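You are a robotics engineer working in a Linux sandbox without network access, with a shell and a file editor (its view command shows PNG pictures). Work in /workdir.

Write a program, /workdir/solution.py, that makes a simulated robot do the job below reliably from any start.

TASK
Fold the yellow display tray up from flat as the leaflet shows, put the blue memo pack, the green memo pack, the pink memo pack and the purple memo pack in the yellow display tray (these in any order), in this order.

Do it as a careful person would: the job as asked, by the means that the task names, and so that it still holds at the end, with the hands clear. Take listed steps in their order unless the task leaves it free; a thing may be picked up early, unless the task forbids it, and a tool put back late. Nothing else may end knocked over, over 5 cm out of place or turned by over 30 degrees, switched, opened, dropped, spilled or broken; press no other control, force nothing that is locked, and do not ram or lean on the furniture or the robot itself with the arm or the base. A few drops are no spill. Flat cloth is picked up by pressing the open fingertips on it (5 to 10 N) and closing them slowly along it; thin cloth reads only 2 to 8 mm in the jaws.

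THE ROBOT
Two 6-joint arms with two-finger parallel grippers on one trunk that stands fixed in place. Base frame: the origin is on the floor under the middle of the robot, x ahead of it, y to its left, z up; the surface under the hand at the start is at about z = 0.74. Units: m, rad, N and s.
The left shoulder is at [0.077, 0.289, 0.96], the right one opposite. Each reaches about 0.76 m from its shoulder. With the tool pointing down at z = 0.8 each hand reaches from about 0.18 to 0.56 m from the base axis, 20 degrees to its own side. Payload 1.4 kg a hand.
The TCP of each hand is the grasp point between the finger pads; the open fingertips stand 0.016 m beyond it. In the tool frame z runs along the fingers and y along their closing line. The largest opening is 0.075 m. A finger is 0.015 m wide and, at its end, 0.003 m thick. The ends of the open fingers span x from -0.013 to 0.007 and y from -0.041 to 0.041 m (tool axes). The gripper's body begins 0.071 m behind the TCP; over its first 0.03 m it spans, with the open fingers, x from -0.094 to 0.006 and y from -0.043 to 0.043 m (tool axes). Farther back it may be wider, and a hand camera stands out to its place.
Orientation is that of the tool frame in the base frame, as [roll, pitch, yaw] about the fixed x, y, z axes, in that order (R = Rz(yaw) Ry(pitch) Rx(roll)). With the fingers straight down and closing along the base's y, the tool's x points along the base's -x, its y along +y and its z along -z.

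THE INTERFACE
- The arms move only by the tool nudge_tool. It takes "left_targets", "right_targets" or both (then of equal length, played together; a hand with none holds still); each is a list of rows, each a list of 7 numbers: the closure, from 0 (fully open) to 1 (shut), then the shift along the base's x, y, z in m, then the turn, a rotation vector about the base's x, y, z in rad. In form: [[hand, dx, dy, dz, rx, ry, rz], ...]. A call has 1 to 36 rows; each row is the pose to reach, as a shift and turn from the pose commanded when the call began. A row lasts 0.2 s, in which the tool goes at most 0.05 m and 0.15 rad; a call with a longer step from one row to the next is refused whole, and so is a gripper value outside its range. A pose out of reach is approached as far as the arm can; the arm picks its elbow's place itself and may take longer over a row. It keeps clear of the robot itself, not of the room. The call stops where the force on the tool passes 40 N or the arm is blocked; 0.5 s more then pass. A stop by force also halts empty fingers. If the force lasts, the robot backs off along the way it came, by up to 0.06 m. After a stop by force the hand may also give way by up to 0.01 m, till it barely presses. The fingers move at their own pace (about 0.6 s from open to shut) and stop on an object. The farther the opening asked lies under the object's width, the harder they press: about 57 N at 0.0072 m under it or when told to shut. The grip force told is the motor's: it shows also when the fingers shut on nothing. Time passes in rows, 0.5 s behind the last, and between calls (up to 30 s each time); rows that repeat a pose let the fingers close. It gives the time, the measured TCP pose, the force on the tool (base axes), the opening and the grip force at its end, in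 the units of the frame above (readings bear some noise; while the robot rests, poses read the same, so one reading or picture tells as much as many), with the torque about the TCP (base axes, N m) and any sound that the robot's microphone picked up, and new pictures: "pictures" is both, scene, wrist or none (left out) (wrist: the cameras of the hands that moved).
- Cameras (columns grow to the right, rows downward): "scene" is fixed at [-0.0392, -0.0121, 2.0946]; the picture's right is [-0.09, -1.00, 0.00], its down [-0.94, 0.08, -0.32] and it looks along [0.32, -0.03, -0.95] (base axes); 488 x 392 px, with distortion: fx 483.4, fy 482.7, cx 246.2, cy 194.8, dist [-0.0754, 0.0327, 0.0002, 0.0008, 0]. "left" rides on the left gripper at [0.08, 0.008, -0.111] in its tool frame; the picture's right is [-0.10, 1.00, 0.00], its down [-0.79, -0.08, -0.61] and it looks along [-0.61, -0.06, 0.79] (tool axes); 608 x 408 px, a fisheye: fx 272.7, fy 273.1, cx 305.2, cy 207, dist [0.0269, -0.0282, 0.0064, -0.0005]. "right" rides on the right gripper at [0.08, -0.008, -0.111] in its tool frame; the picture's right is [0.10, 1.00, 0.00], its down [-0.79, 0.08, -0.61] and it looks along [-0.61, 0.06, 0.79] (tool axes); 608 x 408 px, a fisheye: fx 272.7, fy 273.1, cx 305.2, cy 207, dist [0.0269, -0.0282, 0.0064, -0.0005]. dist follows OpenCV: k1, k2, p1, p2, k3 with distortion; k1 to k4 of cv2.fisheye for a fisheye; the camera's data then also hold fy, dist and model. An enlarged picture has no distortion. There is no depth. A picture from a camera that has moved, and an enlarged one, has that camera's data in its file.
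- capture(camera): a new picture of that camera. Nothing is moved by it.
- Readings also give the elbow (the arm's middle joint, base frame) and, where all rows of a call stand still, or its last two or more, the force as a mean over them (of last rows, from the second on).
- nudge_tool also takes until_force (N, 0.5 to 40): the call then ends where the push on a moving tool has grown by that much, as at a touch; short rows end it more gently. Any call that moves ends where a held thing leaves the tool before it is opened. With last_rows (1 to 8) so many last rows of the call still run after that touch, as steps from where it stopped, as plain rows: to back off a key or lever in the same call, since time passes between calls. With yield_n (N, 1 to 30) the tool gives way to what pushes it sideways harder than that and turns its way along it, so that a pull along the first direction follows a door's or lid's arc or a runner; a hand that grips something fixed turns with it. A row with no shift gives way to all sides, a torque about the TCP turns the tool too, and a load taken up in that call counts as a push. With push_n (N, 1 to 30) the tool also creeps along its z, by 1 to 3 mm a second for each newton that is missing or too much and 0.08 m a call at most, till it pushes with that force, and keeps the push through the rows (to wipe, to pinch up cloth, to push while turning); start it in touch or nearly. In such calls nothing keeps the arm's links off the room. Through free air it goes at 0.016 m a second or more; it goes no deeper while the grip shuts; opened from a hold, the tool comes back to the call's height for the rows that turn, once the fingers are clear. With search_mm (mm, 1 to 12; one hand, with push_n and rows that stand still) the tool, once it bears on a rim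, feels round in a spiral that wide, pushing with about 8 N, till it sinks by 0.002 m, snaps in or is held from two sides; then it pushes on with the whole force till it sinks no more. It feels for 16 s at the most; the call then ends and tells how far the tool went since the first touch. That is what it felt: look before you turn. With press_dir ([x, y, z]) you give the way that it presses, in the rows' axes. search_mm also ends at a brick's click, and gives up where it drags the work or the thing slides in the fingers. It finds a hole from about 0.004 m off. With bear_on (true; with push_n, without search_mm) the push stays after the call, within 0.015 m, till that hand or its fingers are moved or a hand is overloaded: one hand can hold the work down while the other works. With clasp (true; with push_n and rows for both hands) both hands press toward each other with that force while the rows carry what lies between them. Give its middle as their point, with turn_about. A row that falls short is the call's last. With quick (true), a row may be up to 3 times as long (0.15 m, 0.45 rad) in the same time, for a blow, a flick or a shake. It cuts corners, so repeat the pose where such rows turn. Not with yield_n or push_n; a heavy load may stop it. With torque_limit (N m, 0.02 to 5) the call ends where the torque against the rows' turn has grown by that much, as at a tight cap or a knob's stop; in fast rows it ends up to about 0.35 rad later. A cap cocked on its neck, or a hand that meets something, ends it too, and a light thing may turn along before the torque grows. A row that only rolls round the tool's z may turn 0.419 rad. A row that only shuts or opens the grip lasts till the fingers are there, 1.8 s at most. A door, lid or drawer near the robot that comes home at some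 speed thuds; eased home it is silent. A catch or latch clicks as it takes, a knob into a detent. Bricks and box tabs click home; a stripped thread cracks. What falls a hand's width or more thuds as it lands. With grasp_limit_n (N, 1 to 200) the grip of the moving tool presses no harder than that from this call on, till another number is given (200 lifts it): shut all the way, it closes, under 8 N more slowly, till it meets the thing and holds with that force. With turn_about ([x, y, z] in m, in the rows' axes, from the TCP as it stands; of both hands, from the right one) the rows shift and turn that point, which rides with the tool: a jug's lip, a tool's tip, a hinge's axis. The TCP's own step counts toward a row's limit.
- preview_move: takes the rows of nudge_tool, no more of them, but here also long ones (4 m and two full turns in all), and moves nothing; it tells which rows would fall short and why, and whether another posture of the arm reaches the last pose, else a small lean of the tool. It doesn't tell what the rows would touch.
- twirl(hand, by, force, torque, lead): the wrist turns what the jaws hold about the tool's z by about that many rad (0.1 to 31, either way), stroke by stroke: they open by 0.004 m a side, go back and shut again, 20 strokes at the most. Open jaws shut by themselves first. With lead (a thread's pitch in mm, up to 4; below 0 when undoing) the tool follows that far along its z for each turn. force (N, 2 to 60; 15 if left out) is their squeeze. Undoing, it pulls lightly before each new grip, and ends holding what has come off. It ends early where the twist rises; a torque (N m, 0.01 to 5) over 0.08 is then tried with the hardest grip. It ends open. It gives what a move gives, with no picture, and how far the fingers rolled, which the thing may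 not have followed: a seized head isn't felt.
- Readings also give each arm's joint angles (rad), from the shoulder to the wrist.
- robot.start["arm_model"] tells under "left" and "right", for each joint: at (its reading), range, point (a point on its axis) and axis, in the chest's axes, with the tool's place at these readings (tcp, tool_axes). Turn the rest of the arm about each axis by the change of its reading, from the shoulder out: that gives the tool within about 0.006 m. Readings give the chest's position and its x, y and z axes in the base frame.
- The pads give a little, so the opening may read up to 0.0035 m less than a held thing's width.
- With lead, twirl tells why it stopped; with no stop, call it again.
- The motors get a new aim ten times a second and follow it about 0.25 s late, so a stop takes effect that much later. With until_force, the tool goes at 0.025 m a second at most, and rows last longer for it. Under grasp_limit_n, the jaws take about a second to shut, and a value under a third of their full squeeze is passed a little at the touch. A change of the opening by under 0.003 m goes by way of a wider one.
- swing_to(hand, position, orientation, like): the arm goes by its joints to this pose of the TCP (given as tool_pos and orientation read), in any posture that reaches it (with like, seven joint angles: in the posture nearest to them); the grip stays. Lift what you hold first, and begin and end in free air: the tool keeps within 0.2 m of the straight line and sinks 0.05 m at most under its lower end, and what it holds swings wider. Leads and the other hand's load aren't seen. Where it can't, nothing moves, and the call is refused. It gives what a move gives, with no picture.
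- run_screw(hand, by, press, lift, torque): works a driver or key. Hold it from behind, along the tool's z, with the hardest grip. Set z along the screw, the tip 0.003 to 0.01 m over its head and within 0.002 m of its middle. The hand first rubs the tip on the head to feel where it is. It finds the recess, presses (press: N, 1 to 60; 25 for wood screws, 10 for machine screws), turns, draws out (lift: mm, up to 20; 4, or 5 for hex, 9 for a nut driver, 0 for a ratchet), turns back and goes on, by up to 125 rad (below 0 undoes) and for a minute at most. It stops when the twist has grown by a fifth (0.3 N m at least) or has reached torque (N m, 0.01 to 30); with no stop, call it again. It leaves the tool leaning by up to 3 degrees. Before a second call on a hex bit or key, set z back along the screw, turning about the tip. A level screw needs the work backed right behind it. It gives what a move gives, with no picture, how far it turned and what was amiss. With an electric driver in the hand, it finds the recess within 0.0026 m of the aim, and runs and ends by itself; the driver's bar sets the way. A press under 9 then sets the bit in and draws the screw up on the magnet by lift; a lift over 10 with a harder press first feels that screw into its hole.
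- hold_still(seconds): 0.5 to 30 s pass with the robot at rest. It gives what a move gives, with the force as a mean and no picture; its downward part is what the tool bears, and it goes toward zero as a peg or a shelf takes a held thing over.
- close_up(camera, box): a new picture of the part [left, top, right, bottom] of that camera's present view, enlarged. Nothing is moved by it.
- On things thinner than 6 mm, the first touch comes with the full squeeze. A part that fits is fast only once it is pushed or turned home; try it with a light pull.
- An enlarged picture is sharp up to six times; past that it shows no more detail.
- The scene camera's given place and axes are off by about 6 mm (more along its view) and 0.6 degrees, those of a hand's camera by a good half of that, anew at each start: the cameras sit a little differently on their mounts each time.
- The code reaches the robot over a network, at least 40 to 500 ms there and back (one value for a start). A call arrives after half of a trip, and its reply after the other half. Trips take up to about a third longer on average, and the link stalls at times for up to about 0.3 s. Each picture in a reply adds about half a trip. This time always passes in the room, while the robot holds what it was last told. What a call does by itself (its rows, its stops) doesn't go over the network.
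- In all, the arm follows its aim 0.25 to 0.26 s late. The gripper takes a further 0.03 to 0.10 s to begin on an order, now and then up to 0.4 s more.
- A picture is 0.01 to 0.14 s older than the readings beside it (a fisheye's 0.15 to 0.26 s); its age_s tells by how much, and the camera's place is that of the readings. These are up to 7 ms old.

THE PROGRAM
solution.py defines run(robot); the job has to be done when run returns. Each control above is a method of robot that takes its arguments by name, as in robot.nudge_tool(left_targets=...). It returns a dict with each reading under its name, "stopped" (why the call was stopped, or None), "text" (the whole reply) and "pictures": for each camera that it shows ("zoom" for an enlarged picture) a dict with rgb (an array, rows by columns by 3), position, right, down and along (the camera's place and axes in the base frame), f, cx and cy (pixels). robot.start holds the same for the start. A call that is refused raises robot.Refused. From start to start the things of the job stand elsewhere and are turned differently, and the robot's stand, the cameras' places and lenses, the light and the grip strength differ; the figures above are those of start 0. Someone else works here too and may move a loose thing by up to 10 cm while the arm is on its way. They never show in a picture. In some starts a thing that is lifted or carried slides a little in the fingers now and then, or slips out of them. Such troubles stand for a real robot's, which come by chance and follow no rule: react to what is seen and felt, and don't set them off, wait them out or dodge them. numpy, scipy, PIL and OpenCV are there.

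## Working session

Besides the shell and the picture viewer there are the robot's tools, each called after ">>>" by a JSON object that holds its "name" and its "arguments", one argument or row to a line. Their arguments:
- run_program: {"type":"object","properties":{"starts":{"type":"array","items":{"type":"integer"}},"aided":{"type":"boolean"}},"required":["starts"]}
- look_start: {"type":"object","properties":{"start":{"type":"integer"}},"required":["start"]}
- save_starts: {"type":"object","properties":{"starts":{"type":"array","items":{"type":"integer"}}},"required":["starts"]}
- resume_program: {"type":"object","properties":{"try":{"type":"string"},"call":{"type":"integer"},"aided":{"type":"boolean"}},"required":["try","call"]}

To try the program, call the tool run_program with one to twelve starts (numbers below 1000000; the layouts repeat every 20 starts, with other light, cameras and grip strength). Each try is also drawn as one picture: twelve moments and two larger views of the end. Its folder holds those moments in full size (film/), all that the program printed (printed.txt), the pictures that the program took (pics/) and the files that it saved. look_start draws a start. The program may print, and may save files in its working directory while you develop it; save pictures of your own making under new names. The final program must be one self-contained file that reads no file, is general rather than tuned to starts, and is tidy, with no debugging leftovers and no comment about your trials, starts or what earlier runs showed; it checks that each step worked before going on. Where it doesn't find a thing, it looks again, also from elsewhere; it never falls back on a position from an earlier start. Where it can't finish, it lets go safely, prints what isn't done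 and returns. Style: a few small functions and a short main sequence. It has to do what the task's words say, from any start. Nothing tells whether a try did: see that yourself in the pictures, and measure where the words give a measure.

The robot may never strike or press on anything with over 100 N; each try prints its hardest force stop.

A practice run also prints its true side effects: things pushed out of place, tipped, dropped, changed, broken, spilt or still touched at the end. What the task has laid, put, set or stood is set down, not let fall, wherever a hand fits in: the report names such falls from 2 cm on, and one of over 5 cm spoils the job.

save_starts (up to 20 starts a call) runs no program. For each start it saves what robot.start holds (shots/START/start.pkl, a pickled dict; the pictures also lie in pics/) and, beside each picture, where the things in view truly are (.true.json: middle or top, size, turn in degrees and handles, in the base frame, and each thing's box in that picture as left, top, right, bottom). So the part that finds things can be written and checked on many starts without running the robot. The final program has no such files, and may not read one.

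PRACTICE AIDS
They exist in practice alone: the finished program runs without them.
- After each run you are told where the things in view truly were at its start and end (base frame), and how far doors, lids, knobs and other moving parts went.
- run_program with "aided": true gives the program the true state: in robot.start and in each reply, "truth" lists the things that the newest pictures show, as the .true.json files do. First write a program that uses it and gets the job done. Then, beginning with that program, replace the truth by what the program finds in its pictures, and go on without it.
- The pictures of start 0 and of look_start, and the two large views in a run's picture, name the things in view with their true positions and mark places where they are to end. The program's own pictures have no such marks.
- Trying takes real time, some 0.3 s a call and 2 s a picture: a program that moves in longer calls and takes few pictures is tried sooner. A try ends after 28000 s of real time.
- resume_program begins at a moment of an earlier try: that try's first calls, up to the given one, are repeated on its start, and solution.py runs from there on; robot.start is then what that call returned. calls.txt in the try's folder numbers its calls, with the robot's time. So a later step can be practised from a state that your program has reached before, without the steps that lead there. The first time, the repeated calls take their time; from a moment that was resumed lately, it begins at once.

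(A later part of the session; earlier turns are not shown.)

```bash
cd /workdir && ls && wc -l src/*.py && cat src/7_main.py
```

```text
ba.py
build.sh
c.sh
cam.py
cls.py
coll.py
dev.py
dry.py
e.py
ed.py
exp.py
exp_fold.py
exp_wall.py
fit0.py
fr.py
kin.py
lib.py
mont.py
off.py
old
pics
pics.py
reach.py
rect.py
runs
shots
show.sh
solution.py
src
start0
sum.sh
t1.py
t2.py
tab.py
tfind.py
top.py
try.py
v
   95 src/1_geom.py
  147 src/2_arm.py
  285 src/3_tray.py
  238 src/5_fold.py
  204 src/6_packs.py
  122 src/7_main.py
 1091 total
# ---------------------------------------------------------------- the job

def ensure(job, arms, tray, step, *details, tries=8):
    """Repeats a step, with a fresh look at the tray after each go, till it finds nothing left to do.

    A step gives True only then. After a mishap the arms change places in their list, so that the other one has a
    go where either will do.
    """
    complaint = 'it does not stay so'
    for go in range(tries):
        try:
            if go:
                let_go(arms)
                survey(arms, tray)
            if step(arms, tray, *details):
                return
        except (Trouble, arms[0].robot.Refused) as trouble:
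            complaint = trouble
            arms.reverse()
    raise Trouble(f'{job} ({complaint})')


def worker(arms, end):
    return next(arm for arm in arms if arm.side == end)


def slack_wall(tray):
    """The long wall that needs holding up: the back one, unless the front one leans out farther."""
    return min((BACK, FRONT), key=lambda wall: min(tray.angles['wall', wall], 72))


def blank_found(arms, tray):
    survey(arms, tray, WIDEST)
    for arm in arms:
        look(arm, tray)
    tray.home[0] = np.clip(apply(tray.frame(), RIM)[:, 0].min() + 0.16, 0.36, 0.375)
    return True


def blank_ready(arms, tray):
    """Slides a pack out of the way or the blank to its home, if need be."""
    packs, views = find_packs(arms)
    for colour, frame in sorted(packs.items(), key=lambda item: -abs(item[1][1, 3])):
        if in_the_way(frame[:3, 3], tray):
            arm = arm_for(arms, frame)
            return slide_pack(arm, packs, colour, free_spot(arm, tray, packs, colour, views))
    return (np.abs(tray.place - tray.home) < [0.012, 0.02, 0.06]).all() or slide_blank(arms, tray)


def walls_up(arms, tray):
    angles = {wall: tray.angles['wall', wall] for wall in (FRONT, BACK)}
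    low = [wall for wall, angle in angles.items() if angle < 47 or max(angles.values()) < 75]
    if low and blank_ready(arms, tray):
        hold_floor(arms[1], tray)
        for wall in low:
            if angles[wall] < 15:
                lift_wall(arms[0], tray, wall)
            bend_wall(arms[0], tray, wall)
    return not low


def ears_in(arms, tray, end):
    out = [wall for wall in (FRONT, BACK) if tray.angles['ear', wall, end] < 60]
    arm = worker(arms, end)
    if out:
        hold_wall(arm.other, tray, slack_wall(tray))
    for wall in out:
        fold_ear(arm, tray, wall)
    return not out


def flap_up(arms, tray, end):
    if tray.angles['outer', end] > 33:
        return True
    arm, wall = worker(arms, end), slack_wall(tray)
    hold_wall(arm.other, tray, wall, lean=7)
    raise_flap(arm, tray, wall)


def end_closed(arms, tray, end):
    arm, upright = worker(arms, end), tray.angles['outer', end] > 75
    if upright and end in tray.locked:
        return True
    hold_wall(arm.other, tray, slack_wall(tray))
    move({arm: [at_end(arm, tray, 8, 125, 60)]})
    look(arm, tray)
    if not upright:
        roll_flap(arm, tray)
    lock_flap(arm, tray)


def packs_in(arms, tray):
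    packs, views = find_packs(arms)
    outside = {colour: arm_for(arms, frame) for colour, frame in packs.items() if not in_tray(frame, tray)}
    for colour, arm in outside.items():
        if graspable(arm, tray, packs, colour):
            pick_pack(arm, packs, colour)
            return lay_pack(arm, tray, free_corner(arm, tray, packs))
    for colour, arm in outside.items():
        return slide_pack(arm, packs, colour, free_spot(arm, tray, packs, colour, views))
    expect(len(packs) == len(COVERS), 'a pack is not to be found')
    return True


def run(robot):
    arms = [Arm(robot, LEFT), Arm(robot, RIGHT)]
    arms[0].other, arms[1].other = arms[::-1]
    tray = Tray()
    try:
        ensure('find the blank', arms, tray, blank_found)
        ensure('fold the long walls up', arms, tray, walls_up, tries=20)
        for end in (RIGHT, LEFT):
            ensure('fold the ears in', arms, tray, ears_in, end)
        for end in (LEFT, RIGHT):
            ensure('raise the end walls', arms, tray, flap_up, end)
        for end in (LEFT, RIGHT):
            ensure('roll the end walls over and lock them', arms, tray, end_closed, end)
        ensure('put the packs in the tray', arms, tray, packs_in, tries=16)
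    except Trouble as trouble:
        with suppress(Trouble, robot.Refused):
            let_go(arms)
        print('Not done, nor what comes after it:', trouble)
```

```bash
cd /workdir && cat src/1_geom.py src/2_arm.py src/3_tray.py
```

```text
"""Folds the display tray up from its flat blank and puts the four memo packs in it.

Tray axes: u runs from the front wall to the back wall, v to the left, z up from the table.
Places on the tray are given in mm and degrees, everything else in m and rad.
"""
import re
from collections import namedtuple
from contextlib import suppress

import cv2
import numpy as np
from scipy.ndimage import label, map_coordinates
from scipy.spatial.transform import Rotation

TABLE = 0.74
DOWN = np.diag([-1.0, 1.0, -1.0])
UP = np.array([0.0, 0.0, 1.0])
FRONT, BACK, RIGHT, LEFT = -1, 1, -1, 1


class Trouble(Exception):
    """A step did not go as planned."""


def expect(condition, complaint):
    if not condition:
        raise Trouble(complaint)


# ---------------------------------------------------------------- geometry

def mm(*values):
    return np.array(values, float) / 1000


def rot(vector):
    return cv2.Rodrigues(np.array(vector, float))[0]


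def pose(position, axes=np.eye(3)):
    frame = np.eye(4)
    frame[:3, :3], frame[:3, 3] = axes, position
    return frame


def on_table(x, y, turn):
    return pose([x, y, TABLE], rot(UP * turn))


BASE = on_table(0, 0, 0)


def about(point, vector):
    """The turn by a rotation vector about a point."""
    axes = rot(vector)
    return pose(point - axes @ point, axes)


def apply(frame, points):
    return points @ frame[:3, :3].T + frame[:3, 3]


def change(a, b):
    """Shift and rotation vector that lead from frame a to frame b."""
    return np.r_[b[:3, 3] - a[:3, 3], Rotation.from_matrix(b[:3, :3] @ a[:3, :3].T).as_rotvec()]


def between(a, b, share):
    step = change(a, b) * share
    return pose(a[:3, 3] + step[:3], rot(step[3:]) @ a[:3, :3])


def strides(a, b, shift, turn):
    """How many steps of this size lie between two frames."""
    step = change(a, b)
    return max(np.linalg.norm(step[:3]) / shift, np.linalg.norm(step[3:]) / turn)


def unit(vectors):
    return vectors / (np.linalg.norm(vectors, axis=-1, keepdims=True) + 1e-12)


def cos_sin(degrees):
    return np.cos(np.radians(degrees)), np.sin(np.radians(degrees))


def square_axes(columns):
    left, _, right = np.linalg.svd(np.array(columns, float).T)
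    return left @ right


def camera_frame(picture):
    return pose(picture['position'], square_axes([picture[name] for name in ('right', 'down', 'along')]))


# ---------------------------------------------------------------- moving the soft arms

JOINTS = [0, 1, 3, 4, 5, 6]
STIFFNESS = np.array([80, 80, 80, 10, 10, 10.0])
WIDEST = 75
TIP = 16

Key = namedtuple('Key', 'frame opening force')


class Arm:
    """One arm: its kinematics, its readings and what it was last told."""

    def __init__(self, robot, side):
        self.robot, self.side, self.name = robot, side, 'left' if side == LEFT else 'right'
        model, chest = robot.start['arm_model'][self.name], np.array(robot.start['chest position'])
        self.rest, self.limits = np.array(model['at'])[JOINTS], np.array(model['range'])[JOINTS]
        self.points, self.axes = np.array(model['point'])[JOINTS] + chest, unit(np.array(model['axis'])[JOINTS])
        self.tool = pose(model['tcp'] + chest, square_axes(model['tool_axes']))
        self.offset = np.zeros(6)        # true joint angles less the read ones
        self.way = np.zeros(6)           # which way each joint last turned
        self.mount = np.zeros(3)         # true place of the camera less the given one, in tool axes
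        self.droop = np.zeros(6)         # by how much the joints settle short of their aim
        self.other = None                # the other arm
        self.hold = self.source = None   # the keys with which it holds the tray and with which it took a pack
        self.clicks = 0                  # how many the robot has heard
        self.read(robot.start)
        self.key = self.commanded = Key(self.reading, self.width, np.zeros(3))
        self.camera = np.linalg.inv(self.reading) @ camera_frame(robot.start['pictures'][self.name])

    def read(self, reply):
        axes = Rotation.from_euler('xyz', reply[self.name + '_orientation']).as_matrix()
        self.reading = pose(reply[self.name + '_tool_pos'], axes)
        self.joints = self.inverse(self.reading, np.array(reply[self.name + '_joint angles'])[JOINTS])[0]
        self.width = reply[self.name + '_grip_width'] * 1000
        self.clicks += reply.get('text', '').count('click')

    def forward(self, joints):
        """Tool frame and Jacobian at these joint angles."""
        frame, points, axes = np.eye(4), [], []
        for point, axis, angle in zip(self.points, self.axes, joints - self.rest):
            points.append(apply(frame, point))
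            axes.append(frame[:3, :3] @ axis)
            frame = frame @ about(point, axis * angle)
        frame = frame @ self.tool
        return frame, np.hstack([np.cross(axes, frame[:3, 3] - points), axes]).T

    def inverse(self, goal, joints):
        """Joint angles for a tool frame, and whether they reach it."""
        for _ in range(40):
            frame, jacobian = self.forward(joints)
            error = change(frame, goal)
            if np.abs(error).max() < 1e-5:
                return joints, True
            step = np.linalg.solve(jacobian.T @ jacobian + 1e-6 * np.eye(6), jacobian.T @ error)
            joints = np.clip(joints + step * min(1, 0.4 / np.abs(step).max()), *self.limits.T)
        return joints, False

    def frame(self):
        """Where the tool truly is."""
        return self.forward(self.joints + self.offset)[0]

    def commands(self, keys):
        """What to command so that the tool, despite friction and softness, follows the keys."""
        joints = last = self.joints + self.offset
        for key in keys:
            joints = self.inverse(key.frame, joints)[0]
            frame, jacobian = self.forward(joints)
            expect(strides(frame, key.frame, 0.02, 0.2) < 1, 'a pose is out of reach')
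            moving = np.abs(joints - last) > 0.0015
            self.way, last = np.where(moving, np.sign(joints - last), self.way), np.where(moving, joints, last)
            stretch = np.linalg.norm((apply(frame, mm(-44, 0, -220)) - self.points[0])[:2])
            lead = self.way * mm(7, 2 + 62 * stretch, 17, 18, 21, 14) + key.force @ jacobian[:3] / STIFFNESS
            aim = np.clip(joints - self.offset + self.droop + lead, *(self.limits + [0.01, -0.01]).T)
            yield Key(self.forward(aim)[0], key.opening, np.zeros(3))

    def at(self, frame, place, yaw=0, lean=(0, 0), opening=0, force=(0, 0, 0), pad=0):
        """The key that puts the fingertips at a place in a frame.

        All is told as for the right hand and mirrored for the left one. lean tips the hand's body toward +u and
        +v; pad (1 or -1) means the tip of the finger on that side of the tool's y instead of the middle.
        """
        flip = np.array([1, -self.side, 1])
        axes = rot(np.radians([self.side * lean[1], lean[0], 0])) @ rot(UP * np.radians(-self.side * yaw)) @ DOWN
        tool = pose(mm(*place) * flip - axes @ (mm(2, pad * opening / 2, TIP) * flip), axes)
        return Key(frame @ tool, opening, frame[:3, :3] @ (force * flip))


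def fill_in(plans, step, turn):
    """Short, equally many steps from each arm's first key through its other ones."""
    paths = {arm: keys[:1] for arm, keys in plans.items()}
    for keys in list(zip(*plans.values()))[1:]:
        pairs = [(paths[arm][-1], key) for arm, key in zip(plans, keys)]
        count = 1 + int(max(max(strides(a.frame, b.frame, step / 1000, turn), np.linalg.norm(b.force - a.force) / 3,
                                abs(b.opening - a.opening) / 2 / step) for a, b in pairs))
        for path, (a, b) in zip(paths.values(), pairs):
            path += [Key(between(a.frame, b.frame, s), a.opening + (b.opening - a.opening) * s,
                         a.force + (b.force - a.force) * s) for s in np.arange(1, count + 1) / count]
    return {arm: path[1:] for arm, path in paths.items()}


def move(plans, step=25, squeeze=None):
    """Takes one or both arms through their keys, step mm a row: 15 or more in free air. squeeze limits the grip."""
    paths = fill_in({arm: [arm.key] + keys + keys[-1:] * 2 for arm, keys in plans.items()}, step, 0.09)
    aims, jolts = {arm: list(arm.commands(path)) for arm, path in paths.items()}, 0
    while all(aims.values()):
        aims, jolted = play(aims, squeeze)
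        jolts += bool(jolted)
        expect(jolts < 3 and (step < 15 or jolted not in plans), 'a hand ran into something')
    for arm in plans:
        arm.key = plans[arm][-1]
        if step >= 15:
            miss = arm.inverse(arm.key.frame, arm.joints)[0] - arm.joints - arm.offset
            arm.droop = arm.droop + 0.25 * miss.clip(-0.04, 0.04)


def play(aims, squeeze):
    """Sends as many aims as one call takes. Gives back the rest, and the arm that a jolt has stopped, if any."""
    aims = fill_in({arm: [arm.commanded] + keys for arm, keys in aims.items()}, 48, 0.125)
    call = {'grasp_limit_n': squeeze} if squeeze else {}
    for arm, keys in aims.items():
        call[arm.name + '_targets'] = [[float(np.clip(1 - key.opening / WIDEST, 0, 1))]
                                       + change(arm.commanded.frame, key.frame).tolist() for key in keys[:36]]
    reply = arm.robot.nudge_tool(**call)
    arm.read(reply)
    arm.other.read(reply)
    if reply['stopped']:
        aims.setdefault(arm.other, [arm.other.commanded] * len(keys))
    halt = re.search(r'(?:stopped in|the arm can:) row (\d+)', reply['text'])
    played = max(int(halt[1]), 1) if halt else len(keys[:36])
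    for arm, keys in aims.items():
        astray = reply['stopped'] or f'{arm.name} hand out of reach' in reply['text']
        arm.commanded = keys[played - 1]._replace(frame=arm.reading) if astray else keys[played - 1]
    if not halt and not reply['stopped']:
        return {arm: keys[played:] for arm, keys in aims.items()}, None
    jolted = [arm for arm in aims if re.search(arm.name + r' hand\): the (force|held thing)', reply['text'])]
    expect(jolted, reply['stopped'] or 'a pose was out of reach')
    return {arm: keys[max(played - 2, 0):] for arm, keys in aims.items()}, jolted[0]


def grip(arm, opening, squeeze=200):
    """Opens or shuts the fingers where the hand is and tells the width between them."""
    arm.key = arm.key._replace(opening=opening)
    move({arm: [arm.key] * 5}, squeeze=squeeze)
    return arm.width


# ---------------------------------------------------------------- pictures

class View:
    """A new picture from an arm's camera."""

    def __init__(self, arm):
        self.arm, self.lens = arm, arm.robot.capture(camera=arm.name)['pictures'][arm.name]
        arm.joints = arm.inverse(camera_frame(self.lens) @ np.linalg.inv(arm.camera), arm.joints)[0]
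        self.joints, self.in_tool = arm.joints, pose(arm.mount) @ arm.camera
        self.rgb = np.asarray(self.lens['rgb'], np.float32)

    def camera(self, offset=None):
        return self.arm.forward(self.joints + (self.arm.offset if offset is None else offset))[0] @ self.in_tool

    def pixels(self, points, camera=None):
        """Where points of the base frame appear through the fisheye lens."""
        local = apply(np.linalg.inv(self.camera() if camera is None else camera), points)
        angle = np.arctan2(np.linalg.norm(local[..., :2], axis=-1), local[..., 2])
        radius = angle * np.polyval(np.r_[self.lens['dist'][::-1], 1], np.minimum(angle, 1.6) ** 2)
        focal, middle = [self.lens['f'], self.lens['fy']], [self.lens['cx'], self.lens['cy']]
        return unit(local[..., :2]) * radius[..., None] * focal + middle

    def spot(self, pixel, height):
        """The point at a height over the table that appears at this pixel."""
        bearing, camera = (pixel - [self.lens['cx'], self.lens['cy']]) / self.lens['f'], self.camera()
        ray = camera[:3, :3] @ rot([-bearing[1], bearing[0], 0]) @ UP
        return camera[:3, 3] + ray * (TABLE + height - camera[2, 3]) / min(ray[2], -0.01)

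    def colours(self, pixels):
        """Red, green and blue at these pixels; black outside the picture."""
        return [map_coordinates(self.rgb[..., c], [pixels[..., 1], pixels[..., 0]], order=1) for c in range(3)]


def is_card(red, green, blue):
    return (red - blue > 0.35 * (red + blue + 20)) & (red > green) & (green > 0.55 * red)


def is_table(red, green, blue):
    return green - red > 0.08 * (green + red + 10)


def is_ground(red, green, blue):
    """Table, floor or paper: what shows behind the tray, unlike the dark hands in front of it."""
    return is_table(red, green, blue) | (red + blue > 160) & (blue > 0.7 * red)


def filled(shape, outlines):
    """A mask of the pixels within any of the outlines."""
    mask = np.zeros(shape[:2], np.uint8)
    for outline in outlines:
        cv2.fillPoly(mask, [(outline * 16).round().astype(np.int32)], 1, shift=4)
    return mask


def total(weights, outlines):
    mask = filled(weights.shape, outlines)
    return cv2.mean(weights, mask)[0] * cv2.countNonZero(mask)


def climb(score, state, steps):
    """Goes from a state to the nearest peak of score, in ever smaller steps."""
    best = score(state)
    for scale in (1, 1 / 2, 1 / 4, 1 / 8, 1 / 16):
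        while True:
            trials = state + np.vstack([np.diag(steps), -np.diag(steps)]) * scale
            scores = [score(trial) for trial in trials]
            if max(scores) <= best:
                break
            state, best = trials[np.argmax(scores)], max(scores)
    return state


def fingertip(view, guess):
    """The pixel of the grey finger's tip near a guess."""
    grid = guess + np.stack(np.meshgrid(np.arange(-25, 25, 0.25), np.arange(-25, 35, 0.25)), -1)
    colours = view.colours(grid)
    parts = label(cv2.morphologyEx(np.uint8(~is_card(*colours) & ~is_table(*colours)), cv2.MORPH_OPEN, np.ones((9, 9))))[0]
    finger = grid[parts == np.bincount(parts[-1], parts[-1] > 0).argmax()]
    return finger[finger[:, 1] < finger[0, 1] + 3].mean(0)


def find_mount(view):
    """Finds the camera's true place on the hand from where it sees the fingertips."""
    arm = view.arm
    tips = np.array([mm(4.6, side * (arm.width / 2 + 2), 15) for side in (-1, 1)])
    seen = np.array([fingertip(view, guess) for guess in view.pixels(tips, arm.camera)])

    def misfit(mount):
        return 3 * (view.pixels(tips - mount, arm.camera) - seen).ravel()

    mount = np.zeros(3)
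    for _ in range(3):
        mount = robust_step(misfit, mount, np.zeros(3), mm(150, 150, 150), 50)
    if np.abs(misfit(mount)).max() < 3 and np.linalg.norm(mount) < 0.013:
        arm.mount = mount
        view.in_tool = pose(mount) @ arm.camera


# ---------------------------------------------------------------- the tray

THICK = 3
WALL_HINGE, WALL_EDGE, EAR_HINGE, END_HINGE = 99, 147.5, 115.5, 118
FLAP = ('outer', 'top', 'inner')

Panel = namedtuple('Panel', 'parent hinge axis outline')


def blank_panels():
    """The panels of the flat blank by name. Each outline ends where its hinge begins."""
    def panel(parent, hinge, outline, signs):
        outline = np.c_[mm(*outline) * signs, np.full(len(outline), THICK / 2000)]
        hinge = np.r_[mm(*hinge) * signs, THICK / 2000]
        return Panel(parent, hinge, unit(np.cross(hinge, UP)), outline)

    def both_halves(half):
        return half + [(-u, v) for u, v in half[::-1]]

    wall = [(WALL_HINGE, EAR_HINGE), (WALL_EDGE, EAR_HINGE), (WALL_EDGE, -EAR_HINGE), (WALL_HINGE, -EAR_HINGE)]
    ear = [(145, EAR_HINGE), (140.6, 186.5), (130, 210.2), (106.7, 210.2), (102.7, 206.4), (102.7, EAR_HINGE)]
    inner = [(96.4, 174), (93.7, 219.6), (70, 219.6), (68, 223), (38, 223), (36, 219.6)]
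    panels = {'floor': panel(None, (0, 0), both_halves([(WALL_HINGE, -END_HINGE), (WALL_HINGE, END_HINGE)]), 1)}
    for a in (-1, 1):
        panels['wall', a] = panel('floor', (WALL_HINGE, 0), wall, (a, 1))
        for b in (-1, 1):
            panels['ear', a, b] = panel(('wall', a), (0, EAR_HINGE), ear, (a, b))
        panels['outer', a] = panel('floor', (0, END_HINGE), both_halves([(101, END_HINGE), (101, 166)]), (1, a))
        panels['top', a] = panel(('outer', a), (0, 166), both_halves([(96.7, 166), (96.7, 174)]), (1, a))
        panels['inner', a] = panel(('top', a), (0, 174), both_halves(inner), (1, a))
    return panels


def usual_shapes():
    """For each wall, ear and end flap, the angles at which it is likely to stand."""
    flaps = [(0, 0, 0), (22, 0, 0), (46, 0, 0), (40, 25, 0), (50, 57, 0), (50, 52, 38), (50, 30, 60), (90, 90, 90)]
    for a in (-1, 1):
        yield [{('wall', a): angle} for angle in (0, 12, 24, 40, 56, 70, 85)]
        yield from ([{('ear', a, b): angle} for angle in (-15, 0, 20, 45, 83)] for b in (-1, 1))
        yield [{(part, a): angle for part, angle in zip(FLAP, angles)} for angles in flaps]


def rim_points(panel):
    """Points round a panel's outline and the directions that point out of it."""
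    corners, points, outward = panel.outline, [], []
    sense = np.sign(np.cross(corners, np.roll(corners, -1, 0))[:, 2].sum())
    for a, b in zip(corners, np.roll(corners, -1, 0)):
        count = max(1, int(np.linalg.norm(b - a) / 0.005))
        points += [a + (b - a) * s for s in (np.arange(count) + 0.5) / count]
        outward += [sense * unit(np.cross(b - a, UP))] * count
    return np.array(points), np.array(outward)


PANELS = blank_panels()
HINGES = list(PANELS)[1:]
SHAPES = list(usual_shapes())
RIM, RIM_OUT = (np.vstack(part) for part in zip(*map(rim_points, PANELS.values())))
RIM_PANEL = np.concatenate([[i] * len(rim_points(panel)[0]) for i, panel in enumerate(PANELS.values())])


def panel_frames(place, angles):
    """For each panel, the frame that takes it from the flat blank to where it is."""
    frames = {'floor': on_table(*place)}
    for name, angle in zip(HINGES, angles):
        panel = PANELS[name]
        frames[name] = frames[panel.parent] @ about(panel.hinge, panel.axis * np.radians(angle))
    return np.array(list(frames.values()))


def placed(frames, points):
    return np.einsum('nij,nj->ni', frames[:, :3, :3], points) + frames[:, :3, 3]


def by_panel(pixels):
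    return np.split(pixels, np.flatnonzero(np.diff(RIM_PANEL)) + 1)


def silhouette(view, frames):
    """The rim points that should stand out against the ground: their panels, places, pixels and normals."""
    frames, camera = frames[RIM_PANEL], view.camera()
    sight = np.einsum('nij,ni->nj', frames[:, :3, :3], unit(camera[:3, 3] - placed(frames, RIM)))
    cut_shows = (sight * RIM_OUT).sum(1) > 0.6
    points = RIM + np.outer(np.sign(sight[:, 2]) * np.where(cut_shows, -1, 1), UP) * THICK / 2000
    pixels, out, along = (view.pixels(placed(frames, points + shift / 1000), camera)
                          for shift in (0, RIM_OUT, np.cross(UP, RIM_OUT)))
    normals = unit((along - pixels)[:, ::-1] * [1, -1])
    normals *= np.sign((normals * (out - pixels)).sum(1))[:, None]
    covered = filled(view.rgb.shape, by_panel(pixels))
    free = map_coordinates(covered, (pixels + 3 * normals).T[::-1], order=0, cval=1) == 0
    free &= np.abs(sight[:, 2]) > 0.1
    return RIM_PANEL[free], points[free], pixels[free], normals[free]


def card_edges(view, pixels, normals, reach):
    """Looks along each normal for the step from card to ground. Tells where it is found, and at which pixel."""
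    offsets = np.arange(-reach - 4, reach + 4.1, 0.5)
    colours = view.colours(pixels[:, None] + offsets[:, None] * normals[:, None])
    card, ground, yellow = is_card(*colours), is_ground(*colours), colours[0] - colours[2]
    drop = yellow[:, 6:-10] - yellow[:, 10:-6]
    score = np.where(card[:, 2:-14] & (ground[:, 16:] | ground[:, 12:-4]), drop / (colours[0][:, 2:-14] + 20), 0)
    row, best = np.arange(len(pixels)), (score * (1 - 0.5 * np.abs(offsets[8:-8]) / reach)).argmax(1)
    best = best.clip(1, drop.shape[1] - 2)
    before, peak, after = (drop[row, best + k] for k in (-1, 0, 1))
    fine = np.clip(0.5 * (before - after) / (before - 2 * peak + after - 1e-6), -1, 1)
    return score[row, best] > 0.15, pixels + (offsets[8:-8][best] + fine / 2)[:, None] * normals


def robust_step(misfit, state, prior, spread, scale):
    """One Gauss-Newton step on misfit(state), deaf to outliers and held to the prior."""
    errors = misfit(state)
    slopes = np.array([(misfit(state + step) - errors) * 1000 for step in np.diag(spread) / 1000]).T
    step = np.zeros(len(state))
    for width in (4, 2, 1, 1, 1):
        weighted = slopes.T / (1 + ((errors + slopes @ step) / scale / width) ** 2) / (1 + scale) ** 2
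        step = -np.linalg.solve(weighted @ slopes + np.eye(len(state)), weighted @ errors + (state - prior) / spread)
    return state + step * spread


class Tray:
    """Where the tray lies (x, y, turn) and how far each hinge is folded, in degrees."""

    def __init__(self):
        self.place = np.array([0.35, 0, 0])
        self.home = np.array([0.36, 0, 0])        # where both hands reach all of it
        self.angles = dict.fromkeys(HINGES, 0.0)
        self.locked = set()                       # the ends whose tabs have clicked

    def frame(self):
        return on_table(*self.place)

    def find(self, views):
        """Searches for the place and the angles at which the tray covers most card and least else."""
        pictures = [np.moveaxis(view.rgb, 2, 0) for view in views]
        weights = [np.float32(np.select([is_card(*rgb), is_ground(*rgb)], [1, -1], -0.15)) for rgb in pictures]

        def cover(place, angles):
            rim = placed(panel_frames(place, angles.values())[RIM_PANEL], RIM)
            surprises = sum(abs(angles[name] - before[1][name]) > 10 for name in HINGES)
            return sum(total(w, by_panel(view.pixels(rim))) for view, w in zip(views, weights)) - 150 * surprises

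        def shift():
            self.place = climb(lambda place: cover(place, self.angles), self.place, [0.04, 0.04, 0.16])

        def refold():
            for shapes in SHAPES:
                best = max((self.angles | shape for shape in shapes), key=lambda angles: cover(self.place, angles))
                if cover(self.place, best) > cover(self.place, self.angles) + 150:
                    self.angles = best

        before, guesses = (self.place, self.angles), []
        for order in ((refold, shift, refold), (shift, refold, shift)):
            self.place, self.angles = before
            for improve in order:
                improve()
            guesses.append((self.place, self.angles))
        self.place, self.angles = max(guesses, key=lambda guess: cover(*guess))
        self.fit(views)
        refold()
        self.fit(views)

    def fit(self, views, reaches=(24, 16, 10, 6, 3, 3)):
        """Fits the tray's place, its angles and the arms' offsets to its outline in the views."""
        count = len(HINGES)
        prior = state = np.concatenate([self.place, list(self.angles.values())] + [v.arm.offset for v in views])
        spread = np.r_[0.006, 0.006, 0.03, [4 if abs(angle) > 3 else 0.2 for angle in self.angles.values()],
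                       [0.01, 0.01, 0.01, 0.02, 0.02, 0.02] * len(views)]
        for reach in reaches:
            marks = []
            for view in views:
                panels, points, pixels, normals = silhouette(view, panel_frames(self.place, self.angles.values()))
                found, edges = card_edges(view, pixels, normals, reach)
                marks.append((view, panels[found], points[found], edges[found], normals[found]))

            def misfit(state):
                frames, offsets = panel_frames(state[:3], state[3:3 + count]), state[3 + count:].reshape(-1, 6)
                return np.concatenate([
                    ((view.pixels(placed(frames[panels], points), view.camera(offset)) - edges) * normals).sum(1)
                    for (view, panels, points, edges, normals), offset in zip(marks, offsets)])

            state = robust_step(misfit, state, prior, spread, reach / 6)
            state[3:3 + count] = state[3:3 + count].clip(max=91)
            self.place, self.angles = state[:3], dict(zip(HINGES, state[3:3 + count]))
            for view, offset in zip(views, state[3 + count:].reshape(-1, 6)):
                view.arm.offset = offset
        return misfit(state)
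```

```bash
cd /workdir && cat src/5_fold.py
```

```text
# ---------------------------------------------------------------- folding

def look(arm, tray):
    """Makes sure that the tray is where it was, and finds the hand's true place over it."""
    view = View(arm)
    tray.fit([view])
    pixels, normals = silhouette(view, panel_frames(tray.place, tray.angles.values()))[2:]
    wrong = is_table(*view.colours(pixels - 8 * normals)) | is_card(*view.colours(pixels + 8 * normals))
    expect(wrong.mean() < 0.3, 'the tray is not where it was')


def survey(arms, tray, opening=0):
    """Looks down on the tray with one hand from the front and one from the back, and finds how it lies."""
    posts = {LEFT: ((330, -170, 170), 60), RIGHT: ((430, -170, 170), 90)}
    move({arm: [above(arm.key), arm.at(BASE, *posts[arm.side], (-5, -5), opening)] for arm in arms})
    views = [View(arm) for arm in arms]
    for view in views if opening else []:
        find_mount(view)
    tray.find(views)


def above(key, height=130):
    """The key straight above another one, at this height at least."""
    return Key(pose(UP * max(0, TABLE + height / 1000 - key.frame[2, 3])) @ key.frame, key.opening, np.zeros(3))


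def let_go(arms):
    """Puts a held pack back, eases off, opens the fingers and lifts both hands clear."""
    for arm in arms:
        off_the_robot = pose(mm(12 if arm.frame()[0, 3] < 0.25 else 0, 0, 0))
        arm.key = Key(off_the_robot @ arm.frame(), arm.commanded.opening, np.zeros(3))
        if arm.source and arm.width > 45:
            move({arm: [above(arm.key), above(arm.source), arm.source._replace(force=-4 * UP)]}, 12)
        arm.source = None
    move({arm: [arm.key] * 2 + [arm.key._replace(opening=min(arm.width + 20, WIDEST))] * 3 for arm in arms}, 12, 200)
    move({arm: [above(arm.key, 100)] for arm in arms}, 12)


def slide_blank(arms, tray):
    """Presses on both ends of the blank and slides it to its home, pulling harder where a hand lags."""
    def key(arm, place, height, press=0):
        u = np.clip(360 - 1000 * apply(tray.frame(), mm(0, arm.side * 192, 0))[0], -70, 60)
        return arm.at(on_table(*place), (u, -192, height), 60, (-10, -8), 0, (0, 0, -press))

    def pulling(arm, keys, most):
        lag = (keys[-1].frame - arm.frame())[:3, 3] * [1, 1, 0]
        return [k._replace(force=arm.key.force + unit(lag) * min(most, 300 * np.linalg.norm(lag))) for k in keys]

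    move({arm: [key(arm, tray.place, 40)] for arm in arms})
    for arm in arms:
        look(arm, tray)
    move({arm: [key(arm, tray.place, 3), key(arm, tray.place, 3, 10)] for arm in arms}, 8)
    for places in (np.linspace(tray.place, tray.home, 5), [tray.home], [tray.home]):
        move({arm: pulling(arm, [key(arm, place, 3) for place in places], 4) for arm in arms}, 8)
    tray.place = tray.home


def hold_floor(arm, tray):
    """Presses the tray's floor on the table."""
    def key(height, press=0):
        return arm.at(tray.frame(), (0, -45, height), 0, (0, -33), 0, (0, 0, -press))

    move({arm: [key(110), key(40)]})
    look(arm, tray)
    move({arm: [key(3), key(3, 20)]}, 10)
    arm.key = arm.hold = arm.key._replace(frame=arm.frame())


def work(arm, keys, step, squeeze=None):
    """Moves a hand while the other one, which holds the tray down, pushes against it."""
    hold = arm.other.hold
    braces = [hold._replace(force=hold.force - key.force.clip(-9, 9) * [0.8, 0.8, key.force[2] > 0]) for key in keys]
    move({arm: keys, arm.other: braces}, step, squeeze)


def lift_wall(arm, tray, wall):
    """Pinches a flat ear across its width and turns it, and the wall with it, off the table."""
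    def key(angle, height=0, opening=58, press=0):
        frame = tray.frame() @ about(PANELS['wall', wall].hinge, PANELS['wall', wall].axis * np.radians(angle))
        return arm.at(frame, (wall * 123.5, -185, height), 90, (0, -5), opening, (0, 0, -press))

    top = 50 if wall == FRONT else 60
    move({arm: [key(0, 100), key(0, 35)]})
    look(arm, tray)
    move({arm: [key(0, 12)]}, 10)
    look(arm, tray)
    move({arm: [key(0, 1), key(0, -2, press=7)]}, 5)
    move({arm: [key(0, -2, opening, 7) for opening in np.arange(54.5, 30, -3.5)]}, 5, 30)
    expect(33 < grip(arm, 0, 30) < 41, 'the ear is not between the fingers')
    move({arm: [key(angle, opening=0) for angle in np.linspace(0, top, 10)]}, 8)
    expect(arm.width > 30, 'the ear slipped')
    grip(arm, 50)
    move({arm: [key(top - 5, 15, 50), key(20, 50, 50)]}, 12)
    tray.angles['wall', wall] = 0.55 * (top - 12)


def crank(arm, key, angle, stop, push, most):
    """Takes the hand along an arc, key(angle, push), a little at a time, pushing harder where it lags."""
    angles = np.arange(angle - 10, stop + 10)
    arc = np.array([key(a, 0).frame[:3, 3] for a in angles])
    for _ in range(20):
        before, aim = angle, min(angle + 14, stop + 6)
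        work(arm, [key(aim, push)], 8)
        angle = angles[np.linalg.norm(arc - arm.frame()[:3, 3], axis=1).argmin()]
        if angle >= stop or push == most and angle < before + 4:
            break
        push = np.clip(push + 0.12 * (aim - angle), 0, most)
    return angle


def bend_wall(arm, tray, wall):
    """Pushes a lifted wall as far over as it goes: one of the two stops at upright, the other springs back to it."""
    def key(u, z, push=(0, 0)):
        force = (wall * push[0], 0, push[1])
        return arm.at(tray.frame(), (wall * u, -40, z), 90, (wall * 2, -28), WIDEST, force, -wall)

    def on_edge(angle, push):
        (cos, sin), preload = cos_sin(angle), np.interp(angle, [25, 55, 90], [min(push, 3), -1, 0])
        overlap = np.interp(angle, [45, 80], [14, 9]) * np.array(cos_sin(max(88, angle)))
        u, z = (WALL_HINGE + 48.5 * cos, 2 + 48.5 * sin) - overlap
        return key(u, z, (-push * sin - preload * cos, push * cos - preload * sin))

    move({arm: [key(156, 75), key(156, 40)]}, 15)
    look(arm, tray)
    start = tray.angles['wall', wall]
    work(arm, [key(154, 7), on_edge(start, 0), on_edge(start, 3)], 7)
    angle = crank(arm, on_edge, start, 132, 6, 10)
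    if angle > 125:
        work(arm, [on_edge(150, 16 if start < 60 else 22)] * 8 + [on_edge(150, 0), on_edge(125, 0)], 10)
        tray.angles.update({('ear', wall, end): -12 for end in (RIGHT, LEFT)})
    work(arm, [on_edge(95, 0), key(115, 60), key(115, 100)], 10)
    tray.angles['wall', wall] = 85 if angle > 125 else 56


def hold_wall(arm, tray, wall, lean=0):
    """Grips a wall, upright or leaning out, sets the tray at its home by it and holds it down."""
    def key(u, height, opening, frame=None, press=0):
        frame = tray.frame() if frame is None else frame
        return arm.at(frame, (wall * (u + lean / 4), -62, height), 90, (wall * lean, -24), opening, (0, 0, -press))

    def middle():
        return WALL_HINGE + 33 * cos_sin(tray.angles['wall', wall])[0]

    move({arm: [key(middle(), 100, 50), key(middle(), 60, 50)]})
    look(arm, tray)
    move({arm: [key(middle(), 14, 50), key(middle(), 14, 20), key(WALL_HINGE, 17, 0)]}, 6, 200)
    expect(grip(arm, 0) > 0.5, 'the wall is not between the fingers')
    move({arm: [key(WALL_HINGE, 18, 0, on_table(*tray.home)), key(WALL_HINGE, 17, 0, on_table(*tray.home), 10)]}, 8)
    arm.hold = arm.key
    tray.place = tray.home + (arm.frame() - arm.key.frame)[:3, 3] * [1, 1, 0]
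    tray.angles['wall', wall] = 88 - lean


def fold_ear(arm, tray, wall):
    """Sweeps an ear round its upright hinge and far over."""
    def key(angle, height=24, push=0):
        cos, sin = cos_sin(angle)
        place = (wall * (WALL_HINGE - 55 * sin + 7 * cos), -EAR_HINGE - 55 * cos - 7 * sin, height)
        yaw, force = np.clip(wall * (90 - angle), -55, 90), (-wall * push * cos, push * sin, 0)
        lean = np.interp(angle, [-50, -15], [15, 0]), np.interp(angle, [90, 150], [-8, -22])
        return arm.at(tray.frame(), place, yaw, lean if wall == FRONT else (0, -8), 0, force)

    start = tray.angles['ear', wall, arm.side] - 22
    move({arm: [key(start, 100), key(start, 70)]})
    look(arm, tray)
    move({arm: [key(angle) for angle in np.linspace(start, 150, 12)] + [key(152, push=2)] * 5}, 12)
    move({arm: [key(125), key(110, 100)]}, 15)
    tray.angles['ear', wall, arm.side] = 82


def raise_flap(arm, tray, wall):
    """Gets a finger under an end flap, while the other hand tips the tray by its wall, and bends the flap up."""
    def key(radius, angle=0, height=0, push=0):
        cos, sin = cos_sin(angle)
        place = (wall * 50, -END_HINGE - radius * cos, radius * sin + height)
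        return arm.at(tray.frame(), place, 0, (0, angle / 4 - 42), 40, (0, push * sin, push * cos), -1)

    helper = arm.other
    tipped = Key(pose(UP * 0.03) @ helper.hold.frame, 0, np.zeros(3))
    move({arm: [key(118, height=110), key(118, height=35)]})
    look(arm, tray)
    move({arm: [key(118, height=7)], helper: [tipped]}, 8)
    move({arm: [key(90, height=7), key(88, 14)]}, 6)
    work(arm, [key(max(88, 83 + angle / 9), angle, push=1 + angle / 40) for angle in range(20, 101, 10)], 8)
    work(arm, [key(92, angle) for angle in (80, 60, 40)] + [key(125, 35), key(125, 35, 50)], 12)
    tray.angles['outer', arm.side] = 48


def tips(arm, tray):
    """Where the fingertips are on the tray."""
    return 1000 * apply(np.linalg.inv(tray.frame()) @ arm.frame(), mm(0, 0, TIP))


def at_end(arm, tray, inward, z, opening, push=(0, 0), lean=0, pad=0):
    """The key for the middle of an end wall, with the fingers closing across it."""
    return arm.at(tray.frame(), (0, inward - END_HINGE, z), 0, (0, -lean), opening, (0, *push), pad)


def roll_flap(arm, tray):
    """Pushes a raised flap upright and rolls it over the ears with one fingertip, while the other one backs it."""
    def on_face(angle, push=1, back=0, height=0):
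        outer = np.interp(angle, [start, start + 105 - bent[0]], [bent[0], 90])
        top = min(angle - max(bent[2], min(angle - outer, 26) / 2), outer + 98)
        out, z = np.array(cos_sin(np.array([outer, top, angle, angle - 90]))) @ [48, 7, 34, 1.5]
        opening, lean = np.interp(angle, [160, 190, 230], [62, 54, 40]), np.interp(angle, [140, 230], [25, 0])
        cos, sin = cos_sin(min(angle, 180))
        return at_end(arm, tray, -out - back, z + 1.5 + height, opening, (3 * push * sin, 4 * push * cos), lean, 1)

    bent = [tray.angles[part, arm.side] for part in FLAP]
    start = sum(bent)
    move({arm: [above(on_face(start, 0, 25), 140), on_face(start, 0, 25)]}, 15)
    work(arm, [on_face(angle) for angle in np.linspace(start, 225, 14)], 6)
    work(arm, [at_end(arm, tray, 14, 20, 32, (0, -5)), at_end(arm, tray, 10, 16, 24, (0, -4))], 4)
    expect(arm.width < 30, 'the flap did not roll over')


def lock_flap(arm, tray):
    """Squeezes the rolled flap, rocks it in a loose grip till its tabs drop in their slots, and presses them home."""
    def key(inward, z, opening, press=0, lean=0):
        return at_end(arm, tray, inward, z, opening, (0, -press), lean)

    clicks = arm.clicks
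    work(arm, [key(12, 10, 29, 5)] * 4 + [key(4, 9, 0, -2)] * 4, 5, 200)
    expect(5 < arm.width < 12, 'the inner wall did not close')
    tray.angles.update({(part, arm.side): 90 for part in FLAP})
    middle = END_HINGE - abs(tips(arm, tray)[1])
    work(arm, [key(middle, 8, 0, 4, lean) for lean in (0, 0, 0, 0, -2, -4, -6, -6, -4, -2, 0)], 5, 1)
    work(arm, [key(middle, 12, 18), key(middle, 20, 36), key(middle, 66, 36), key(middle, 66, 0)], 8, 200)
    for inward in middle + np.array([4, 0, 7, -4]):
        move({arm: [above(arm.key, 78), key(inward, 62, 0), key(inward, 45, 0)]}, 6)
        if tips(arm, tray)[2] > 48:
            move({arm: [key(inward, 50, 0, 35)] * 4}, 6)
            if arm.clicks > clicks and tips(arm, tray)[2] > 42:
                break
    expect(arm.clicks > clicks, 'the tabs did not click')
    tray.locked.add(arm.side)
```

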